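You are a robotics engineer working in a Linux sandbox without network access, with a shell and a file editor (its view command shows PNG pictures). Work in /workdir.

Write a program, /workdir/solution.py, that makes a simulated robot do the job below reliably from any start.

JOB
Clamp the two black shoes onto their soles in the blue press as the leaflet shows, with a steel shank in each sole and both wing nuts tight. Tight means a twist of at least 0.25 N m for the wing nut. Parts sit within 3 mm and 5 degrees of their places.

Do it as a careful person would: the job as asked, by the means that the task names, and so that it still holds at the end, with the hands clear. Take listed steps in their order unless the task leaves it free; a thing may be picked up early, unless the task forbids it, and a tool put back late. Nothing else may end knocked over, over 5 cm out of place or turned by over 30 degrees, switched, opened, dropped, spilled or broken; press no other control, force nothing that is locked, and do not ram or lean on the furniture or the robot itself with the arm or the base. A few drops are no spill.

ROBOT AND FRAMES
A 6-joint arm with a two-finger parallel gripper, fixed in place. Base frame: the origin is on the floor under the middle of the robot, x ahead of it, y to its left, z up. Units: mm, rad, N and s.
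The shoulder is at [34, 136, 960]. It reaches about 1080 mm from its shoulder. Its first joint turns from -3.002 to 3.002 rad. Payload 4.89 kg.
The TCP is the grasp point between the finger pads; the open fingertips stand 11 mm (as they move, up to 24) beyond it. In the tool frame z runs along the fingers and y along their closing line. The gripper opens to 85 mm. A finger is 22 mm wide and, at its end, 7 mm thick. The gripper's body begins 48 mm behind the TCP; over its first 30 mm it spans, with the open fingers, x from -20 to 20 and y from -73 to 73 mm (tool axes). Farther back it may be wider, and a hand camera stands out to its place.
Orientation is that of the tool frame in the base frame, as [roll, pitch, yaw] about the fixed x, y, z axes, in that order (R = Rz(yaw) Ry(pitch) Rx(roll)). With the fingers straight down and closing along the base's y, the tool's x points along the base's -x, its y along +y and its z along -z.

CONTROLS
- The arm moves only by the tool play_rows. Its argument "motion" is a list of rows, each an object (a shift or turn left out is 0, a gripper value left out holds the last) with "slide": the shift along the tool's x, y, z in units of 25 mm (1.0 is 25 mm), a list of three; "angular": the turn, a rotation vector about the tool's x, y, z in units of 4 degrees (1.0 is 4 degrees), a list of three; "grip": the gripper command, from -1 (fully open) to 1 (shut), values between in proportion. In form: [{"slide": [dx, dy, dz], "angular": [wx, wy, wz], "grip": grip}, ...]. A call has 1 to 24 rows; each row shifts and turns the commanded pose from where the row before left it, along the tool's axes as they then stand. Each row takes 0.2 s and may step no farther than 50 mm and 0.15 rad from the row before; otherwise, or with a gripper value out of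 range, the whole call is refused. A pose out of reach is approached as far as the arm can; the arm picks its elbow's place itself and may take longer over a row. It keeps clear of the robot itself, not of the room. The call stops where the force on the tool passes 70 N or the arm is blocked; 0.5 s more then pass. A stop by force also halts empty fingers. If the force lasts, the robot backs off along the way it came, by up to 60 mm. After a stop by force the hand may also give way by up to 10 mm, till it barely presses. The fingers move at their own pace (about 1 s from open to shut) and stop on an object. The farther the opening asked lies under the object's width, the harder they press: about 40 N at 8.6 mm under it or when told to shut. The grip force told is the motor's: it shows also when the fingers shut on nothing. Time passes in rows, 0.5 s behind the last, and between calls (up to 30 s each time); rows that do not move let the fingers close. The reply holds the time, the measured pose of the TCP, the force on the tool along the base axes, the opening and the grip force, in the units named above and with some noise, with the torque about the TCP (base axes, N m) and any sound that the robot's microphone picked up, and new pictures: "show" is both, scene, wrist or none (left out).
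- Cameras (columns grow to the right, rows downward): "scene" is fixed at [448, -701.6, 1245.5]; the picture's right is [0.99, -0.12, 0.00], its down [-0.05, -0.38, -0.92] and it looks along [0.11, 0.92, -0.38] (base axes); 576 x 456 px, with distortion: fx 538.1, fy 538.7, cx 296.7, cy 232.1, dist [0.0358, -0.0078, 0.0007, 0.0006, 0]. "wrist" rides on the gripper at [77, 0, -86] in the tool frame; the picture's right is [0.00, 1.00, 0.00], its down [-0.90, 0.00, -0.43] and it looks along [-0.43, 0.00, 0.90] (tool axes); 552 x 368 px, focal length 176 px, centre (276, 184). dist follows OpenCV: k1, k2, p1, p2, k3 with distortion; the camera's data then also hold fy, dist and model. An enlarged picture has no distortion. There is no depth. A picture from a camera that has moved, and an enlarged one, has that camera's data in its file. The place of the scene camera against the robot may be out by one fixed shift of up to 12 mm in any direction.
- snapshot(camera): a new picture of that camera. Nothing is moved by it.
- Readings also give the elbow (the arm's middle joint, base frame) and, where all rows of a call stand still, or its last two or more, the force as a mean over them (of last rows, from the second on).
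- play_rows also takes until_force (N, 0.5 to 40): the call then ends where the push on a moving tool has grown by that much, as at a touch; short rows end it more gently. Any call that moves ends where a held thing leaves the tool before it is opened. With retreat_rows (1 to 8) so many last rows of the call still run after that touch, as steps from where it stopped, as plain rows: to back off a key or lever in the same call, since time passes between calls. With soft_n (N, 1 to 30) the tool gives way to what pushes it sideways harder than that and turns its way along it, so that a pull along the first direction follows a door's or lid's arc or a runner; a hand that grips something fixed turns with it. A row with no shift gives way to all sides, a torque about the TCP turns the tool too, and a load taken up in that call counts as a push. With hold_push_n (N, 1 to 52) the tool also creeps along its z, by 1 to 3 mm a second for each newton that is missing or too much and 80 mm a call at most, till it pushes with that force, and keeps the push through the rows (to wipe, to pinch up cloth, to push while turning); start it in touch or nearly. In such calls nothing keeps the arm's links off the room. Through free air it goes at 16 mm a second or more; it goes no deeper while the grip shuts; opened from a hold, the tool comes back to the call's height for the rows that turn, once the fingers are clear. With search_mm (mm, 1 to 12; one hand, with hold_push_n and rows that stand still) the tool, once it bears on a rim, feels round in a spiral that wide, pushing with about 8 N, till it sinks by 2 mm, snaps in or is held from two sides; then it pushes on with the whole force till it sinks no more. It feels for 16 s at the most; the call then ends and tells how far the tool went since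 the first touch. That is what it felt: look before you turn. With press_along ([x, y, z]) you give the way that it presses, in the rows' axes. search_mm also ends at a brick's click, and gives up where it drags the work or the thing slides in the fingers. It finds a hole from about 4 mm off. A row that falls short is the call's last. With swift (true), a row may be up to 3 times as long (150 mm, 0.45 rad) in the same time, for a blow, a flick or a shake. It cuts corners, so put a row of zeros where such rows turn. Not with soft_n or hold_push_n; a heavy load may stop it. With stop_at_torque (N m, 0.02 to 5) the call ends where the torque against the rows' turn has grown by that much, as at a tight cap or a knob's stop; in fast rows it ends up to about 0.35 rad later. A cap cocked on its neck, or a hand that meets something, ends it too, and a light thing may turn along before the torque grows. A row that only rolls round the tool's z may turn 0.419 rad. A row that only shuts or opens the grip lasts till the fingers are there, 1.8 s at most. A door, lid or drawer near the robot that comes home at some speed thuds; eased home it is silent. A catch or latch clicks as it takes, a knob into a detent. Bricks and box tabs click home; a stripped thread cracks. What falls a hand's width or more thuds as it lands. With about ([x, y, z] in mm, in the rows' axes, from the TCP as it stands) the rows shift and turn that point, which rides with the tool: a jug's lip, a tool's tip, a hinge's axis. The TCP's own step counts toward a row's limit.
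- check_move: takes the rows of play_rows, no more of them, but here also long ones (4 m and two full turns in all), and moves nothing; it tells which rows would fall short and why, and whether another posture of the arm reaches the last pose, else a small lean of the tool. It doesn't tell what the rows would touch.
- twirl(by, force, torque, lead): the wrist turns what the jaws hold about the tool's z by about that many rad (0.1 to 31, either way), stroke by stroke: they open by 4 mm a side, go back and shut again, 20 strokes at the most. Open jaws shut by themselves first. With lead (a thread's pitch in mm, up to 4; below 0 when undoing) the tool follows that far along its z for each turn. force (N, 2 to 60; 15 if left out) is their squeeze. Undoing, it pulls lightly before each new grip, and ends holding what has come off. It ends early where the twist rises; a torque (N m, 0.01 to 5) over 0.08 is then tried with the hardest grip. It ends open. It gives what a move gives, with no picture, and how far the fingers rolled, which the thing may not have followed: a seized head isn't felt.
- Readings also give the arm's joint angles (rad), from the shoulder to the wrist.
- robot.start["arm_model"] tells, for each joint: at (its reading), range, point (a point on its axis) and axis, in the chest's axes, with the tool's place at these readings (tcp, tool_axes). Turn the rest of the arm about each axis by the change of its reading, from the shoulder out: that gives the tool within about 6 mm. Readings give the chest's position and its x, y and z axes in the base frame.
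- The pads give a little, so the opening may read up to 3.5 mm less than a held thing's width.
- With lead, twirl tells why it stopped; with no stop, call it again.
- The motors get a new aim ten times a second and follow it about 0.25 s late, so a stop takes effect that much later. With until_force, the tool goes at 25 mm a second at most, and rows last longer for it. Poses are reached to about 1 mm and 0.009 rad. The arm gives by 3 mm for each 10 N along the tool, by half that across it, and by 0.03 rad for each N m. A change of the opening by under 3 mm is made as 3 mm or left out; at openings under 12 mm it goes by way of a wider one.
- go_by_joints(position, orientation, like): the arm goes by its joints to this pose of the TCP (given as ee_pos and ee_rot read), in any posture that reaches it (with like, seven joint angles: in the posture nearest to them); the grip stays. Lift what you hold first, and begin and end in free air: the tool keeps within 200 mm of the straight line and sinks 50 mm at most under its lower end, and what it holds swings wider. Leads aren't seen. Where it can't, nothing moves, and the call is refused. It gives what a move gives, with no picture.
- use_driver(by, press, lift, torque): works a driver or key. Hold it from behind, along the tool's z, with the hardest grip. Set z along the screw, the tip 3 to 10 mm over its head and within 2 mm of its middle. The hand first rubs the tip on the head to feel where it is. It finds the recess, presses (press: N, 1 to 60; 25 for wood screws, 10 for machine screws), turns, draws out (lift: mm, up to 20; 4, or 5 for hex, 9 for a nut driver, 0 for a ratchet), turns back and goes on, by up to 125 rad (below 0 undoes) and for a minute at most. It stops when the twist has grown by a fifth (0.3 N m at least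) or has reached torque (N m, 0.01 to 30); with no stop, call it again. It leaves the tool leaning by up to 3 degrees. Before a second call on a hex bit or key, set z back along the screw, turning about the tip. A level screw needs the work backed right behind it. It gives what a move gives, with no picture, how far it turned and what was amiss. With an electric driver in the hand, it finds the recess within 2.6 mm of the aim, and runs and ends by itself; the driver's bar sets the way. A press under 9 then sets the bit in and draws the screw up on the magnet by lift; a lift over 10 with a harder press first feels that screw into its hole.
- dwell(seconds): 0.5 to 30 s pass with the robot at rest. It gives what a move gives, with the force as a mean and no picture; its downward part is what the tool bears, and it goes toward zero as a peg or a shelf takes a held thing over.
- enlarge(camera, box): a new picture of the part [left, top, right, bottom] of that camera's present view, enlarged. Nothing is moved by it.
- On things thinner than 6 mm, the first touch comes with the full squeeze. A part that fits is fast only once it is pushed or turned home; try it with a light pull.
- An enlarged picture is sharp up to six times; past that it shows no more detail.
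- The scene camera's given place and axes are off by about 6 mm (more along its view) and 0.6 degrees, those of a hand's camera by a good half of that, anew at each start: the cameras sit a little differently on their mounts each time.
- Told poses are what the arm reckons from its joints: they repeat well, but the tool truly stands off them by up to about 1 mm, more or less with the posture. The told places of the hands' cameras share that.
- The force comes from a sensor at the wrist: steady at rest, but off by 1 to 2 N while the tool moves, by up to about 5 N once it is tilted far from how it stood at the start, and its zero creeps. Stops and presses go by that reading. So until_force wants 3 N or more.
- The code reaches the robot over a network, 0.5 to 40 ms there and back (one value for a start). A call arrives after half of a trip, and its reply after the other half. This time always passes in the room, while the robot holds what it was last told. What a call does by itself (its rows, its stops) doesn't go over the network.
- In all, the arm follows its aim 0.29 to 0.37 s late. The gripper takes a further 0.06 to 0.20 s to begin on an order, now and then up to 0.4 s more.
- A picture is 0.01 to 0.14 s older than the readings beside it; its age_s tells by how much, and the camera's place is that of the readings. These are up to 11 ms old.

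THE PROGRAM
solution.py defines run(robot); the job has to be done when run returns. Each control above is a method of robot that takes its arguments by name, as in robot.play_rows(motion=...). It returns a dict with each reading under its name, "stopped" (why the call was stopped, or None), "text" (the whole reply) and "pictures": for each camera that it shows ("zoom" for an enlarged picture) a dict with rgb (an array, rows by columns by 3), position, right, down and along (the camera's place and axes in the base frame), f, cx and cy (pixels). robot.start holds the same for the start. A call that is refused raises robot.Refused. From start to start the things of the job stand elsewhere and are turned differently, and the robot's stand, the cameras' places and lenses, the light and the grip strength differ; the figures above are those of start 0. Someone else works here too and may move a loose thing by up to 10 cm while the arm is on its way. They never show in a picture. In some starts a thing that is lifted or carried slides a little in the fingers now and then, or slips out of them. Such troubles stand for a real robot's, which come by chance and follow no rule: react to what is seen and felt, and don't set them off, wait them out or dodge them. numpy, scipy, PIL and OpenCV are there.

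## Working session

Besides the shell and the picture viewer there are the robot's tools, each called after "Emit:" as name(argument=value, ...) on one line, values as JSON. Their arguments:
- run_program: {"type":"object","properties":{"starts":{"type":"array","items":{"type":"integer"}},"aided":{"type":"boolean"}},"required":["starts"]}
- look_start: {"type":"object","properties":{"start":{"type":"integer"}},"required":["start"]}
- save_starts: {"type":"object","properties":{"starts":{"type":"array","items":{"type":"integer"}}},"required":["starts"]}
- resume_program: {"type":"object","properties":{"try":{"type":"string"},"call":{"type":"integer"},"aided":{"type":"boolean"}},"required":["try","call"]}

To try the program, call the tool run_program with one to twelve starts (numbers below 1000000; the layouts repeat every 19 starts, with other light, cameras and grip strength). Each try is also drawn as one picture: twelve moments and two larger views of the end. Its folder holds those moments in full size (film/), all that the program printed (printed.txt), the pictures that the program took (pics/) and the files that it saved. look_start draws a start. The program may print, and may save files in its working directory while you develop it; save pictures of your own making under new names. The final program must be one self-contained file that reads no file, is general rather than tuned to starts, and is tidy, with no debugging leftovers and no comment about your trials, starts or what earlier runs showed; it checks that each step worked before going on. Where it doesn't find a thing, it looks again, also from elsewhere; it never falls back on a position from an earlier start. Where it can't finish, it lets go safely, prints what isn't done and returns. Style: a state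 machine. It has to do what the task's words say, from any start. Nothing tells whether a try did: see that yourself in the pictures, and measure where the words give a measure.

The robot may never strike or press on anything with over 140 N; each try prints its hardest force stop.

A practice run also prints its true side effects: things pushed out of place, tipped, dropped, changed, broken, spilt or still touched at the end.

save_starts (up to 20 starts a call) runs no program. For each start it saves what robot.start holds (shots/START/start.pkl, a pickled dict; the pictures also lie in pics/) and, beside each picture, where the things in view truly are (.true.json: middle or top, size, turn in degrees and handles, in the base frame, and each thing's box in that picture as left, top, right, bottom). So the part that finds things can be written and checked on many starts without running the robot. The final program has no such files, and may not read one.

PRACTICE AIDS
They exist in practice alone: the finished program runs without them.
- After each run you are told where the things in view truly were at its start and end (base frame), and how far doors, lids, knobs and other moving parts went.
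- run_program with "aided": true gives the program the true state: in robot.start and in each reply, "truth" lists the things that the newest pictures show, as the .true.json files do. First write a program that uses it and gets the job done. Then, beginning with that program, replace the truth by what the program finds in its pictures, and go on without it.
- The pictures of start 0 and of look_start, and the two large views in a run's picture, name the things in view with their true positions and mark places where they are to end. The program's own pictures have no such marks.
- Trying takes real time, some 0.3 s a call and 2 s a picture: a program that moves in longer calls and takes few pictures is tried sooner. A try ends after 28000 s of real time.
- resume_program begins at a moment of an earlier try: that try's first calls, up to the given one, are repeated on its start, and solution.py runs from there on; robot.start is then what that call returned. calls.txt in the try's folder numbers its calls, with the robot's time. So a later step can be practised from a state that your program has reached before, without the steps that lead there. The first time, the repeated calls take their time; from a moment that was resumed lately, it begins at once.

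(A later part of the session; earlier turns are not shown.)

View /workdir/v/shk.png

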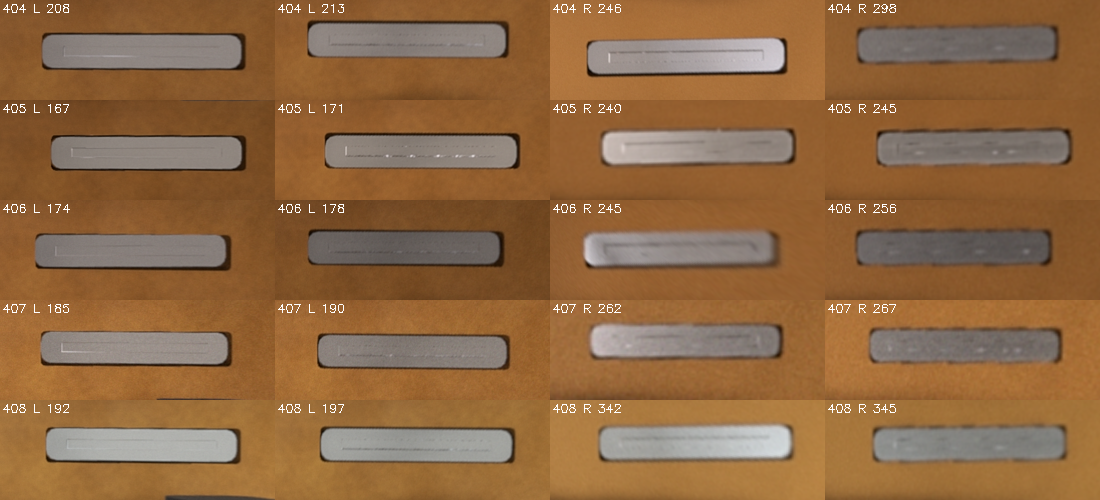

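```bash
cd /workdir && cat src/d_parts.py src/e_vision.py
```

```text
# ---------------------------------------------------------------- the things

BENCH_HEIGHT = 740.0
BENCH_FRONT, BENCH_BACK, BENCH_SIDE = -165.0, 335.0, 562.0
PLATE_TOP, PAD_TOP, COLLAR_TOP, BEAM_TOP, STUD_TOP = 16.0, 22.1, 119.4, 137.9, 154.0
STUD_X, STUD_Y, SOLE_Y = -19.8, 116.15, 50.0
SOLE_FLOOR, SOLE_RIM, SOLE_WAIST, GUIDE_HEIGHT = 6.0, 11.7, 59.6, 11.0
RECESS = np.array([-30.4, 3.4, 3.0])
LAST_HOLE = np.array([-72.0, 0.0, 75.0])
SADDLE_PIN_X, SADDLE_BAR_Z = -70.0, 15.2
SADDLE_BAR, SADDLE_LEG = np.array([0, 0, 23.1]), np.array([75.75, 0, -2])
REST_TOP = 51.5
# A wing nut's hub is held best at this angle to its wings, and is this wide there.
HUB_FLAT, HUB_WIDTH, THREAD_PITCH = 22.5, 18.7, 1.5
WING_SPAN, WING_TIP_Z = 45.0, 18.2
UPRIGHT = turn(EX, 90)
# About the heights at which a fallen thing may come to lie.
LEVELS = (0, PAD_TOP - 2, 45, 70, 97, COLLAR_TOP, BEAM_TOP)

# Colours as log(red / green) and log(green / blue), against the footprints on the press.
GUM, BRASS, RED = (0.33, 0.55), (0.22, 0.8), (0.81, 0.01)
DARK_WOOD, PALE_WOOD, GREY, SLATE = (0.25, 0.34), (0.1, 0.23), (-0.012, -0.042), (-0.035, -0.09)

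# The left sole and shoe; the right ones are their mirror images.
SOLE_OUTLINE = np.array([
    [113.2, 16.5], [108.0, 24.2], [92.0, 30.8], [75.9, 35.8], [56.0, 39.8], [39.0, 41.8],
    [25.1, 40.5], [9.0, 37.8], [-10.0, 33.2], [-30.0, 31.7], [-61.8, 29.1], [-81.1, 29.9],
    [-93.8, 27.7], [-102.1, 24.8], [-109.4, 18.7], [-112.7, 11.1], [-112.7, -11.2],
    [-109.4, -18.7], [-102.0, -24.8], [-93.9, -27.6], [-82.1, -29.8], [-66.0, -29.4],
    [-30.0, -25.6], [-17.0, -25.1], [-8.0, -26.7], [10.2, -33.6], [26.1, -39.3], [39.1, -42.7],
    [56.0, -42.9], [74.0, -41.5], [92.9, -37.7], [102.1, -35.0], [111.2, -29.2], [113.2, -24.7]])
GUIDE_PINS = np.array([[-110.0, 22.5], [-110.0, -22.5], [102.5, 30.5], [105.5, -36.5]])
# The x and height of each cross-section, and how far its profile is the toe's rather than the heel's.
SHOE_SECTIONS = np.array([
    [-109.6, 27.4, 0], [-104, 51.1, 0], [-96, 72.4, -0.1], [-82, 75, 0], [-58, 75, -0.05], [-28, 75, 0],
    [-10, 69.9, 0.1], [10, 56.9, 0.35], [25, 47.9, 0.55], [39, 39.2, 1.1], [70, 30.5, 1.05],
    [92, 29.2, 1.1], [103, 24.7, 1.2], [109.7, 20.6, 1.05]])
# A share of the height, and the shares of the width there at the heel and at the toe.
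SHOE_PROFILE = np.array([[0, 0.98, 0.99], [0.1, 1, 1], [0.35, 0.92, 0.97], [0.55, 0.8, 0.93], [0.75, 0.62, 0.77],
                         [0.9, 0.4, 0.6], [0.975, 0.255, 0.28], [1, 0, 0]])
SHOE_TOPLINE = np.array([
    [-105.6, -4.0, 37.6], [-101.5, -10.7, 47.9], [-94.4, -15.0, 53.2], [-80.4, -18.3, 51.9],
    [-56.1, -19.2, 44.2], [-22.0, -16.4, 41.0], [-11.4, -16.6, 42.5], [9.4, -22.0, 38.9],
    [23.4, -21.0, 41.6], [30.2, -15.1, 41.8], [32.1, -0.4, 41.6], [30.3, 15.2, 41.9],
    [23.2, 22.8, 41.3], [7.9, 26.6, 39.0], [-10.6, 23.9, 42.1], [-29.3, 23.5, 41.1],
    [-55.7, 19.9, 44.6], [-83.4, 17.7, 52.1], [-94.4, 15.0, 53.2], [-101.5, 10.7, 47.9],
    [-105.6, 4.0, 37.6]])


def sided(outline, side):
    """The outline of a left thing for side 1, its mirror image for side -1."""
    mirrored = np.array(outline, float)[::side]
    mirrored[:, 1] *= side
    return mirrored


def press_shape():
    shape = Shape(4).box(-123.6, 123.6, -135.9, 135.9, 0, PLATE_TOP - 0.8)
    shape.box(-122, 122, -101.9, 101.9, PLATE_TOP, PAD_TOP - 0.4)
    for side in (1, -1):
        shape.ring(sided(SOLE_OUTLINE + [0, SOLE_Y], side), PAD_TOP, wall=0)
        for x, y in sided(GUIDE_PINS + [0, SOLE_Y], side):
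            shape.fill(circle(4.3, x, y, 6), PAD_TOP - 2, PAD_TOP + GUIDE_HEIGHT)
        for x in (-108.4, 108.4):
            shape.ring(circle(5.2, x, side * 121, 12), PLATE_TOP + 1.5, wall=0)
        for radius, z0, z1 in ((8.7, PLATE_TOP, 26.2), (4.9, 26.2, STUD_TOP - 1), (10.5, 109.4, COLLAR_TOP)):
            shape.prism(circle(radius, STUD_X, side * STUD_Y, 16), z0, z1)
    return shape


def sole_shape(side):
    outline = inset(sided(SOLE_OUTLINE, side), -0.6) - [0.25, 0]
    shape = Shape(3, hiding=False).ring(outline, SOLE_RIM).ring(outline, 0, -EZ)
    shape.ring(inset(outline, 1.3), SOLE_RIM, wall=0)
    shape.spacing = 1.5
    shape.ring(sided(rectangle(-38.9, 38.9, -7.2, 7.2) + RECESS[:2], side), SOLE_FLOOR + 0.5, wall=0)
    for half in (outline[outline[:, 0] < 0], outline[outline[:, 0] > -12]):
        shape.fill(half[ConvexHull(half).vertices], 0, SOLE_FLOOR)
    return shape.painted(np.c_[0.85 * outline, np.full(len(outline), SOLE_FLOOR)], GUM)


def shoe_shape(side):
    outline = inset(SOLE_OUTLINE, 3.3) - [0.25, 0]
    up, heel, toe = np.r_[SHOE_PROFILE, SHOE_PROFILE[-2::-1] * [1, -1, -1]].T
    arches = []
    for x, height, blend in SHOE_SECTIONS:
        left = np.interp(x, *outline[outline[:, 1] > 0][::-1].T)
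        right = np.interp(x, *outline[outline[:, 1] < 0].T)
        across = (left + right + (left - right) * (heel + blend * (toe - heel))) / 2
        arches.append(sided(np.c_[x * np.where(up > 0, 1, 0.993), across, height * up], side))
    shape = Shape(4).loft(np.array(arches))
    shape.spacing = 2
    topline = sided(SHOE_TOPLINE, side)
    for a, b in zip(topline, np.roll(topline, -1, axis=0)):
        face = unit(np.cross(b - a, EZ)) + 2 * EZ
        shape.edge(a, b, face, face)
    for radius in (4, 5.2):
        shape.ring(circle(radius, *LAST_HOLE[:2]), LAST_HOLE[2], wall=0)
    return shape.painted(np.linspace([-90, 0, 50], [100, 0, 15], 20), GREY, PALE_WOOD)


def shank_shape():
    corner = np.array([[38.3, 2.3], [37.1, 5.2], [34.2, 6.38]])
    half = np.r_[corner, (corner * [-1, 1])[::-1]]
    outline = np.r_[half, -half]
    shape = Shape(2).ring(outline, 2.2).ring(outline, 0, -EZ, wall=0).fill(outline, 0, 2.2)
    return shape.painted(np.linspace([-34, -3, 2], [34, 3, 2], 20), GREY)


def saddle_shape():
    shape = Shape(3).box(-83.8, 83.8, -11.9, 11.9, SADDLE_BAR_Z, 31)
    shape.prism(np.array([[67.7, -28], [83.8, -30.8], [83.8, SADDLE_BAR_Z], [67.7, SADDLE_BAR_Z]]),
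                -11.9, 11.9, UPRIGHT)
    shape.prism(circle(3.5, SADDLE_PIN_X, 0, 8), -1, SADDLE_BAR_Z)
    skin = np.r_[np.linspace([-78, 0, 23], [76, 0, 23], 16), np.linspace([76, 0, 10], [76, 0, -22], 8)]
    return shape.painted(skin, DARK_WOOD)


def beam_shape():
    shape = Shape(3).box(-131.1, 131.1, -14, 14, -9, 9)
    for x, z in itertools.product((-STUD_Y, STUD_Y), (-9, 9)):
        shape.ring(circle(5.8, x), z, np.sign(z) * EZ, wall=0)
    return shape.painted(np.linspace([-105, -8, 0], [105, 8, 0], 20), RED)


def washer_shape():
    shape = Shape(1.5).prism(circle(14, corners=32), 0, 2).ring(circle(5.4), 2, wall=0)
    return shape.painted(np.c_[circle(10), np.full(24, 2)], GREY)


def nut_shape():
    shape = Shape(1.5).prism(circle(10.47), 0, 11.2).ring(circle(5.25), 11.2, wall=0)
    shape.ring(circle(5.25), 0, -EZ, wall=0)
    wing = np.array([[9.8, 2.6], [18.8, 5.5], [22.6, 18.2], [21.7, 21.3], [12.8, 21.3], [9.7, 11.4]])
    for yaw in (0, 180):
        shape.prism(wing, -2.05, 2.05, turn(EZ, yaw) @ UPRIGHT)
    return shape.painted(np.c_[circle(7.8), np.full(24, 10)], BRASS)


def board_shape():
    shape = Shape(4).box(-110, 110, -28, 28, 0, 6)
    shape.prism(circle(3.9, 83.2, 0, 8), 6, 15).prism(circle(3.9, 18, 0, 8), 6, 24)
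    return shape.painted(np.c_[circle(1) * [100, 24], np.full(24, 6)], SLATE)


def rest_shape():
    shape = Shape(4).box(-80, 92, -20, 20, 0, 5)
    shape.box(-52, -40, -16.3, 16.3, 5, REST_TOP).box(40, 52, -16.3, 16.3, 5, REST_TOP)
    return shape.painted(np.c_[circle(1) * [80, 16] + [6, 0], np.full(24, 5)], PALE_WOOD)


def room_shape():
    """The walls, the leaflet on its stand, and the fixture on the right of the work place."""
    shape = Shape(500).box(BENCH_BACK, 900, -2000, 900, -700, 1500).box(-2000, 900, BENCH_SIDE, 900, -700, 1500)
    shape.spacing = 15
    shape.prism(np.array([[131, 0], [325, 0], [262, 270], [250, 270]]), -213, 213, UPRIGHT)
    return shape.box(-125, 110, -900, -563, 0, 10).box(-95, 110, -900, -580, 10, 105)


@functools.cache
def fingers_shape(opening):
    tip, inner = fingertip(opening), opening / 2
    knuckle = 62 + 12 * opening / FULL_OPENING
    shape = Shape(5)
    across = turn(EZ, 90) @ UPRIGHT
    for pose in (across, turn(EZ, 180) @ across):
        shape.prism(np.array([[0, 0], [0, -38], [14, -38], [13, -24], [7.3, 0]]) + [inner, tip], -11, 11, pose)
        shape.prism(np.array([[2, -38], [2, -52], [32, -58], [32, -47], [14, -35]]) + [inner, tip], -14, 14, pose)
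        shape.prism(np.array([[inner + 2, tip - 39], [min(inner, 7), -85], [knuckle, -92], [knuckle, -58],
                              [inner + 31, tip - 47]]), -19.5, 19.5, pose)
    return shape.box(-20, 20, -14, 14, -75, -53).prism(circle(37.5, corners=12), -100, -70)


def palm_shape():
    shape = Shape(12).prism(circle(42, corners=12), -140, -70).prism(circle(45, corners=12), -320, -140)
    return shape.box(-64, -40, -25, 25, -140, -80).box(40, 102, -22, 22, -128, -88)


def finger_edges():
    """The outlines of the open finger pads as the hand's camera sees them, in the tool frame."""
    shape = Shape(1)
    for side in (1, -1):
        for a, b in (([-10.4, 42.6, -12], [-10.4, 42.6, 8]), ([-8, 42.6, 10.65], [7, 42.6, 10.65]),
                     ([9, 44, 10.65], [9, 48.5, 10.65])):
            shape.edge(*sided([a, b], side), EZ, EZ)
    return shape.edges


PRESS, ROOM, PALM = press_shape(), room_shape(), palm_shape()
LINK = Shape(20).prism(circle(46, corners=12), -62, 110)


# ---------------------------------------------------------------- seeing

OPPONENT = np.array([[0.33, 0.33, 0.33], [0.7, -0.7, 0.0], [0.35, 0.35, -0.7]], np.float32)
WHITE_OUT = float(np.log(259))


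def sample(image, pixels, smooth=cv2.INTER_LINEAR):
    """The image's values at an array of pixel positions; zero outside."""
    pixels = np.asarray(pixels, np.float32)
    grid = np.clip(pixels.reshape(-1, pixels.shape[-2], 2), -99, 9999)
    return cv2.remap(image, grid, None, smooth).reshape(pixels.shape[:-1] + image.shape[2:])


def edge_field(rgb, blur):
    """The squared colour gradient, as a vector at twice the gradient's angle."""
    colour = cv2.GaussianBlur(rgb @ OPPONENT.T, (0, 0), blur)
    gx = cv2.Scharr(colour, -1, 1, 0, scale=1 / 32)
    gy = cv2.Scharr(colour, -1, 0, 1, scale=1 / 32)
    return np.dstack([(gx * gx - gy * gy).sum(axis=2), (2 * gx * gy).sum(axis=2)])


def faint_level(rgb):
    """The squared gradient at which an edge counts half."""
    return (1.2 + 0.018 * cv2.GaussianBlur(rgb.mean(axis=2), (0, 0), 3)) ** 2


def tint_of(levels):
    return levels[..., :2] - levels[..., 1:]


def doubled(normals):
    x, y = normals[..., 0], normals[..., 1]
    return np.stack([x * x - y * y, 2 * x * y], axis=-1)


def told_pose(picture):
    pose = shift(*picture["position"])
    axes = np.c_[picture["right"], picture["down"], picture["along"]]
    pose[:3, :3] = Rotation.from_matrix(axes).as_matrix()
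    return pose


class View:
    """A picture with its camera's pose, and the things that may hide others in it."""

    def __init__(self, picture, pose, white=(0.0, 0.0), blockers=()):
        self.rgb = np.asarray(picture["rgb"], np.float32)
        self.size = np.array(self.rgb.shape[1::-1])
        self.focal = picture["f"]
        self.centre = np.array([picture["cx"], picture["cy"]]) - 0.5
        self.pose, self.white, self.blockers = pose, np.array(white), blockers
        self.levels = np.log(cv2.GaussianBlur(self.rgb, (0, 0), 0.8) + 6)
        self.likeness, self.plan, self.hits = (
            functools.lru_cache(kept)(functools.partial(method, weakref.proxy(self)))
            for method, kept in ((View.likeness, 4), (View.plan, 1), (View.hits, 1)))
        self.field = edge_field(self.rgb, 0.6)
        self.faint = faint_level(self.rgb)

    @property
    def eye(self):
        return self.pose[:3, 3]

    def likeness(self, tints, grown=1):
        """For each pixel, from 0 to 1, how well it fits one of the colours, with sheen and glare."""
        best = np.full(self.faint.shape, 0.0 if tints else 1.0, np.float32)
        red, green, blue = cv2.split(self.levels)
        glare = np.clip((np.exp(red) - 136) / 90, 0, 1)
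        for tint, washed in itertools.product(tints, (0, 0.5, 1)):
            depth = 1 - washed * np.maximum(0.5 * glare, 0.28 * (max(tint) > 0.5))
            warm, yellow = (white + depth * part for white, part in zip(self.white.tolist(), tint))
            red_off = red - np.minimum(blue + yellow + warm, WHITE_OUT)
            green_off = green - np.minimum(blue + yellow, WHITE_OUT)
            warm_error = (red_off - green_off) / (0.04 + 0.1 * depth * abs(tint[0]))
            yellow_error = green_off / (0.06 + 0.1 * depth * abs(tint[1]))
            best = np.maximum(best, np.exp(-0.5 * (warm_error ** 2 + yellow_error ** 2)))
        return cv2.dilate(np.minimum(1.5 * best, 1), np.ones((grown, grown)))

    def plan(self, cell):
        """The part of the bench that lies well in view."""
        corners = self.on_level(rectangle(0, self.size[0], 0, self.size[1]), 0)[:, :2]
        low = np.max([corners.min(axis=0), self.eye[:2] - [360, 230], [BENCH_FRONT - 10, -680]], axis=0)
        high = np.min([corners.max(axis=0), self.eye[:2] + [360, 230], [BENCH_BACK, BENCH_SIDE]], axis=0)
        return Plan(self, low, np.maximum(high, low + 50), cell)

    def hits(self, kind, fallen):
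        """Rough scores and poses for things of that kind, lying ready or fallen."""
        plan = self.plan(kind.cell)
        landed = [shift(z=level) @ posture for level in LEVELS
                  for posture in kind.landings + kind.leanings * (level < PAD_TOP)]
        return [hit for posture in [*kind.postures, *(landed if fallen else ())]
                for hit in plan.candidates(kind.shape, posture, kind.period or 180 * (tilt_of(posture) > 1))[:20]]

    def glints(self):
        """The pixels at the middle of short bright streaks."""
        bright = cv2.morphologyEx(self.levels[..., 2], cv2.MORPH_TOPHAT, np.ones((7, 7))) > 0.3
        _, _, boxes, middles = cv2.connectedComponentsWithStats(bright.astype(np.uint8))
        return middles[np.abs(np.hypot(*boxes[:, 2:4].T) - 23) < 13]

    def colour_match(self, shape, pose, others=()):
        """How well each point of the thing's skin that shows has its colours."""
        skin = apply(pose, shape.skin)
        return sample(self.likeness(shape.tints), self.project(skin))[self.shows(skin, others)]

    def pixels(self, local):
        return local[..., :2] / np.maximum(local[..., 2:], 1) * self.focal + self.centre

    def project(self, points):
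        return self.pixels(apply(inv(self.pose), points))

    def on_level(self, pixels, z):
        rays = np.c_[(pixels - self.centre) / self.focal, np.ones(len(pixels))] @ self.pose[:3, :3].T
        return self.eye + rays * (z - self.eye[2]) / np.minimum(rays[:, 2:], -0.2)

    def shows(self, points, others=()):
        pixels = self.project(points)
        shown = np.all((pixels > 3) & (pixels < self.size - 4), axis=1)
        rays = unit(points - self.eye)
        for shape, pose in [*self.blockers, *others]:
            back, toward = inv(pose), apply(pose, shape.ball[0]) - self.eye
            near = shown & (toward @ toward - (rays @ toward) ** 2 < shape.ball[1] ** 2)
            if shape.hiding and near.any():
                shown[near] = ~shape.hides(apply(back, self.eye), apply(back, points[near]), -0.3)
        return shown

    def edges_of(self, shape, pose, others=()):
        edges, outline = shape.seen_from(apply(inv(pose), self.eye))
        shown = self.shows(apply(pose, edges[:, 0]), others)
        return edges[shown], outline[shown]

    def trace(self, edges, in_camera):
        """Where the edges lie in the picture, and their normals there."""
        pixels = self.pixels(apply(in_camera, edges[:, 0]))
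        tangents = unit(self.pixels(apply(in_camera, edges[:, 0] + edges[:, 1])) - pixels)
        return pixels, tangents[:, ::-1] * [1, -1]

    def crossings(self, pixels, normals, reach, tints=()):
        """Offsets along the normals at which the picture has edges, their strengths, and
        from 0 to 1 how credible each is as an edge of a thing of these colours."""
        steps = np.arange(-np.ceil(reach) - 1, np.ceil(reach) + 1.1, 0.5)
        spots = pixels[:, None] + steps[:, None] * normals[:, None]
        power = np.maximum(np.einsum("nkj,nj->nk", sample(self.field, spots, cv2.INTER_CUBIC), doubled(normals)), 0)
        before, here, after = power[:, :-2], power[:, 1:-1], power[:, 2:]
        offsets = steps[1:-1] + 0.25 * np.clip((after - before) / (2 * here - before - after + 1e-6), -1, 1)
        peaks = here * (here > before) * (here >= after) / np.maximum(sample(self.faint, pixels), 1)[:, None]
        credit = peaks / (1 + peaks) * (0.3 + 0.7 * sample(self.likeness(tints, 5), spots[:, 1:-1]))
        best = np.argsort(-peaks * credit, axis=1)[:, :4]
        return [np.take_along_axis(values, best, 1) for values in (offsets, np.sqrt(peaks), credit)]


def match_edges(sights, place, spread, reach, start=None, tints=()):
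    """Finds the parameters at which model edges lie on the pictures' edges.

    sights is a list of (view, edges); place(parameters) gives the model's pose in each view's
    camera; spread is the expected size of each parameter, and reach how far (mm) to look.
    Returns the parameters and, for each view, how well each edge point is borne out."""
    spread = np.asarray(spread, float)
    free = np.flatnonzero(spread)
    values = np.zeros(len(spread)) if start is None else np.array(start, float)
    support = []
    for share in (1, 0.7, 0.5, 0.3, 0.15, 0, 0):
        poses = place(values)
        varied = [place(values + 1e-3 * spread * (np.arange(len(spread)) == k)) for k in free]
        blocks = []
        for index, (view, edges) in enumerate(sights):
            pixels, normals = view.trace(edges, poses[index])
            scale = view.focal / max(np.linalg.norm(apply(poses[index], edges[:, 0].mean(axis=0))), 1)
            width = max(0.8, 0.25 * scale, min(0.5 * reach * scale * share, 20))
            slopes = [np.sum((view.pixels(apply(v[index], edges[:, 0])) - pixels) * normals, axis=1)
                      for v in varied]
            offsets, strengths, credit = view.crossings(pixels, normals, 2.5 * width, tints)
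            blocks.append((1e3 * np.array(slopes).T / width, offsets / width, strengths, credit))
        slopes, offsets, strengths, credit = map(np.concatenate, zip(*blocks))
        appeal = credit * np.sqrt(strengths)
        step = np.zeros(len(free))
        for _ in range(4):
            weights = appeal * np.exp(-0.5 * (offsets - (slopes @ step)[:, None]) ** 2)
            weights /= weights.sum(axis=1, keepdims=True) + 0.3
            weights *= min(1.0, 40.0 * len(sights) / len(weights))
            normal = (slopes.T * weights.sum(axis=1)) @ slopes + 0.25 * np.eye(len(free))
            pull = slopes.T @ (weights * offsets).sum(axis=1) - 0.25 * values[free] / spread[free]
            step = np.linalg.solve(normal, pull)
        values[free] += step * spread[free]
        near = np.exp(-0.25 * (offsets - (slopes @ step)[:, None]) ** 2)
        borne = (near * credit).max(axis=1)
        support = np.split(borne, np.cumsum([len(edges) for _, edges in sights])[:-1])
    return values, support


def rarity(normals):
    """Weights under which a long thing's few end points count about as much as its sides."""
    leverage = np.sum(normals @ np.linalg.inv(normals.T @ normals + 4 * np.eye(2)) * normals, axis=1) ** 0.8
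    return leverage / leverage.mean()


def spread_of(xy, z, tilt, yaw):
    return np.r_[xy, xy, z, np.radians([tilt, tilt, yaw])]


def align(shape, pose, views, spread, reach, others=(), frame=None, start=None):
    """Refines a pose in the views. Returns it with a score from 0 to 1.

    The spread holds along and about the axes of the frame: by default the bench's, at the thing."""
    frame = shift(*pose[:3, 3]) if frame is None else frame
    in_frame = inv(frame) @ pose
    delta, score = np.zeros(6) if start is None else start, 0.0

    def moved(values):
        return frame @ shift(*values[:3]) @ spin(values[3:]) @ in_frame

    for distance in (reach, min(reach, 1.0)):
        sights = [(view, *view.edges_of(shape, moved(delta), others)) for view in views]
        sights = [sight for sight in sights if len(sight[1]) >= 12]
        if not sights:
            return pose, 0.0
        cameras = [inv(view.pose) for view, _, _ in sights]
        delta, support = match_edges([sight[:2] for sight in sights], lambda values: cameras @ moved(values),
                                     spread, distance, delta, shape.tints)
        weights = np.concatenate([rarity(view.trace(edges, camera @ moved(delta))[1]) * np.where(outline, 1.0, 0.5)
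                                  for camera, (view, edges, outline) in zip(cameras, sights)])
        score = np.concatenate(support) @ weights / (weights.sum() + 3)
    return moved(delta), score


class Plan:
    """A view redrawn as if taken straight down, for finding things anywhere in it.

    For each of a set of edge directions it holds how strong such an edge is near each cell."""

    DIRECTIONS, TILE = 12, 40

    def __init__(self, view, low, high, cell):
        self.view, self.cell, self.low = view, cell, np.array(low, float)
        xs, ys = (np.arange(a, b, cell / 2) for a, b in zip(low, high))
        points = np.dstack([*np.meshgrid(xs, ys), np.zeros((len(ys), len(xs)))])
        pixels = view.project(points)
        rgb = sample(cv2.GaussianBlur(view.rgb, (0, 0), 0.2 * cell * view.focal / view.eye[2]), pixels)
        inside = np.all((pixels > 1) & (pixels < view.size - 2), axis=2).astype(np.uint8)
        field = edge_field(rgb, 0.6) * cv2.erode(inside, np.ones((5, 5)))[..., None]
        power = np.linalg.norm(field, axis=2) + 1e-6
        strength = power / (power + 2 * faint_level(rgb) + 0.5 * cv2.blur(power, (13, 13)))
        maps = []
        for angle in np.arange(self.DIRECTIONS) * 2 * np.pi / self.DIRECTIONS:
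            agreement = np.maximum(field @ np.float32([np.cos(angle), np.sin(angle)]) / power, 0) ** 4
            near = cv2.GaussianBlur(cv2.dilate(strength * agreement, np.ones((3, 3))), (0, 0), 0.9)
            maps.append((255 * near[::2, ::2]).astype(np.uint8))
        self.border = int(260 / cell)
        maps = np.pad(maps, ((0, 0), *[(self.border, self.border + self.TILE)] * 2))
        self.windows = np.lib.stride_tricks.sliding_window_view(maps, (self.TILE, self.TILE), (1, 2))
        self.tiles = [(x, y) for y in range(0, len(ys) // 2, self.TILE) for x in range(0, len(xs) // 2, self.TILE)
                      if inside[2 * y:2 * (y + self.TILE), 2 * x:2 * (x + self.TILE)].mean() > 0.1]

    def candidates(self, shape, posture, period):
        """Scores and poses at which the shape, lying in that posture, may be."""
        edges = shape.edges @ posture[:3, :3].T
        edges[:, 0] += posture[:3, 3]
        order = np.random.default_rng(0).permutation(len(edges))
        edges, creased = edges[order], shape.creased[order]
        radius = np.linalg.norm(edges[:, 0, :2], axis=1).max()
        yaws = np.arange(0, max(period, 1), np.degrees(1.8 * self.cell / radius))
        turns = Rotation.from_euler("z", yaws[:, None], degrees=True).as_matrix()
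        eye = self.view.eye
        shrink = 1 - np.median(edges[creased, 0, 2]) / eye[2]
        found = []
        for tile in self.tiles:
            middle = self.low + (np.array(tile) + self.TILE // 2) * self.cell
            origin = np.r_[eye[:2] + (middle - eye[:2]) * shrink, 0]
            eyes = (eye - origin) @ turns
            facing = [eyes @ edges[:, k].T > np.sum(edges[:, k] * edges[:, 0], axis=1) for k in (2, 3)]
            shown = (facing[0] != facing[1]) | (facing[0] & creased)
            picked = np.argsort(~shown, axis=1, kind="stable")[:, :min(96, shown.sum(axis=1).min())]
            ends = [(edges[picked, 0] + k * edges[picked, 1]) @ turns.transpose(0, 2, 1) + origin - eye
                    for k in (0, 1)]
            start, end = (eye[:2] - rays[..., :2] * eye[2] / rays[..., 2:] for rays in ends)
            angles = np.arctan2(*(end - start).transpose(2, 0, 1)) * -1
            direction = np.round(angles * self.DIRECTIONS / np.pi).astype(int) % self.DIRECTIONS
            cells = np.round((start - self.low) / self.cell).astype(int) + self.border - self.TILE // 2
            cells = np.clip(cells, 0, np.array(self.windows.shape[2:0:-1]) - 1)
            scores = self.windows[direction, cells[..., 1], cells[..., 0]].sum(axis=1, dtype=np.uint16)
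            best = scores.max(axis=0)
            peaks = np.argwhere(best == cv2.dilate(best, np.ones((5, 5))))
            for y, x in peaks[np.argsort(best[tuple(peaks.T)])[-4:]]:
                place = origin[:2] + (np.array([x, y]) - self.TILE // 2) * self.cell * shrink
                found.append((best[y, x] / 255 / picked.shape[1],
                              flat(*place, 0, yaws[scores[:, y, x].argmax()]) @ posture))
        return sorted(found, key=lambda hit: -hit[0])


def find_press(view, low, high):
    """The press's pose on a bench top near the level 0, and its score."""
    hits = Plan(view, low, high, 4).candidates(PRESS, np.eye(4), 360)
    fits = [align(PRESS, pose, [view], spread_of(10, 10, 0.01, 4), 10) for _, pose in hits[:5]]
    return max(fits, key=lambda fit: fit[1], default=(None, 0.0))


def calibrate(pictures, tools, mount, press):
    """Fits the camera's pose on the tool and the press's pose to pictures of the press and
    the open fingers, taken at these tool poses. Returns both and the worst picture's score."""
    count = len(pictures)
    views = [View(picture, tool @ mount) for picture, tool in zip(pictures, tools)]
    sights = [(view, view.edges_of(PRESS, press)[0]) for view in views]
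    sights += [(view, finger_edges()) for view in views]
    spread = np.r_[spread_of(4, 4, 0.4, 0.4), spread_of(10, 10, 0, 2), [0.3] * 3 * count]

    def place(values):
        camera = nudged(mount, values[:6])
        slack = values[12:].reshape(count, 3)
        return [inv(shift(*off) @ tool @ camera) @ nudged(press, values[6:12])
                for off, tool in zip(slack, tools)] + [inv(camera)] * count

    values = None
    for used, reach in ((count, 16), (count, 4), (2 * count, 5), (2 * count, 1)):
        values, support = match_edges(sights[:used], place, spread, reach, values)
    return nudged(mount, values[:6]), nudged(press, values[6:12]), min(np.mean(s) for s in support)
```

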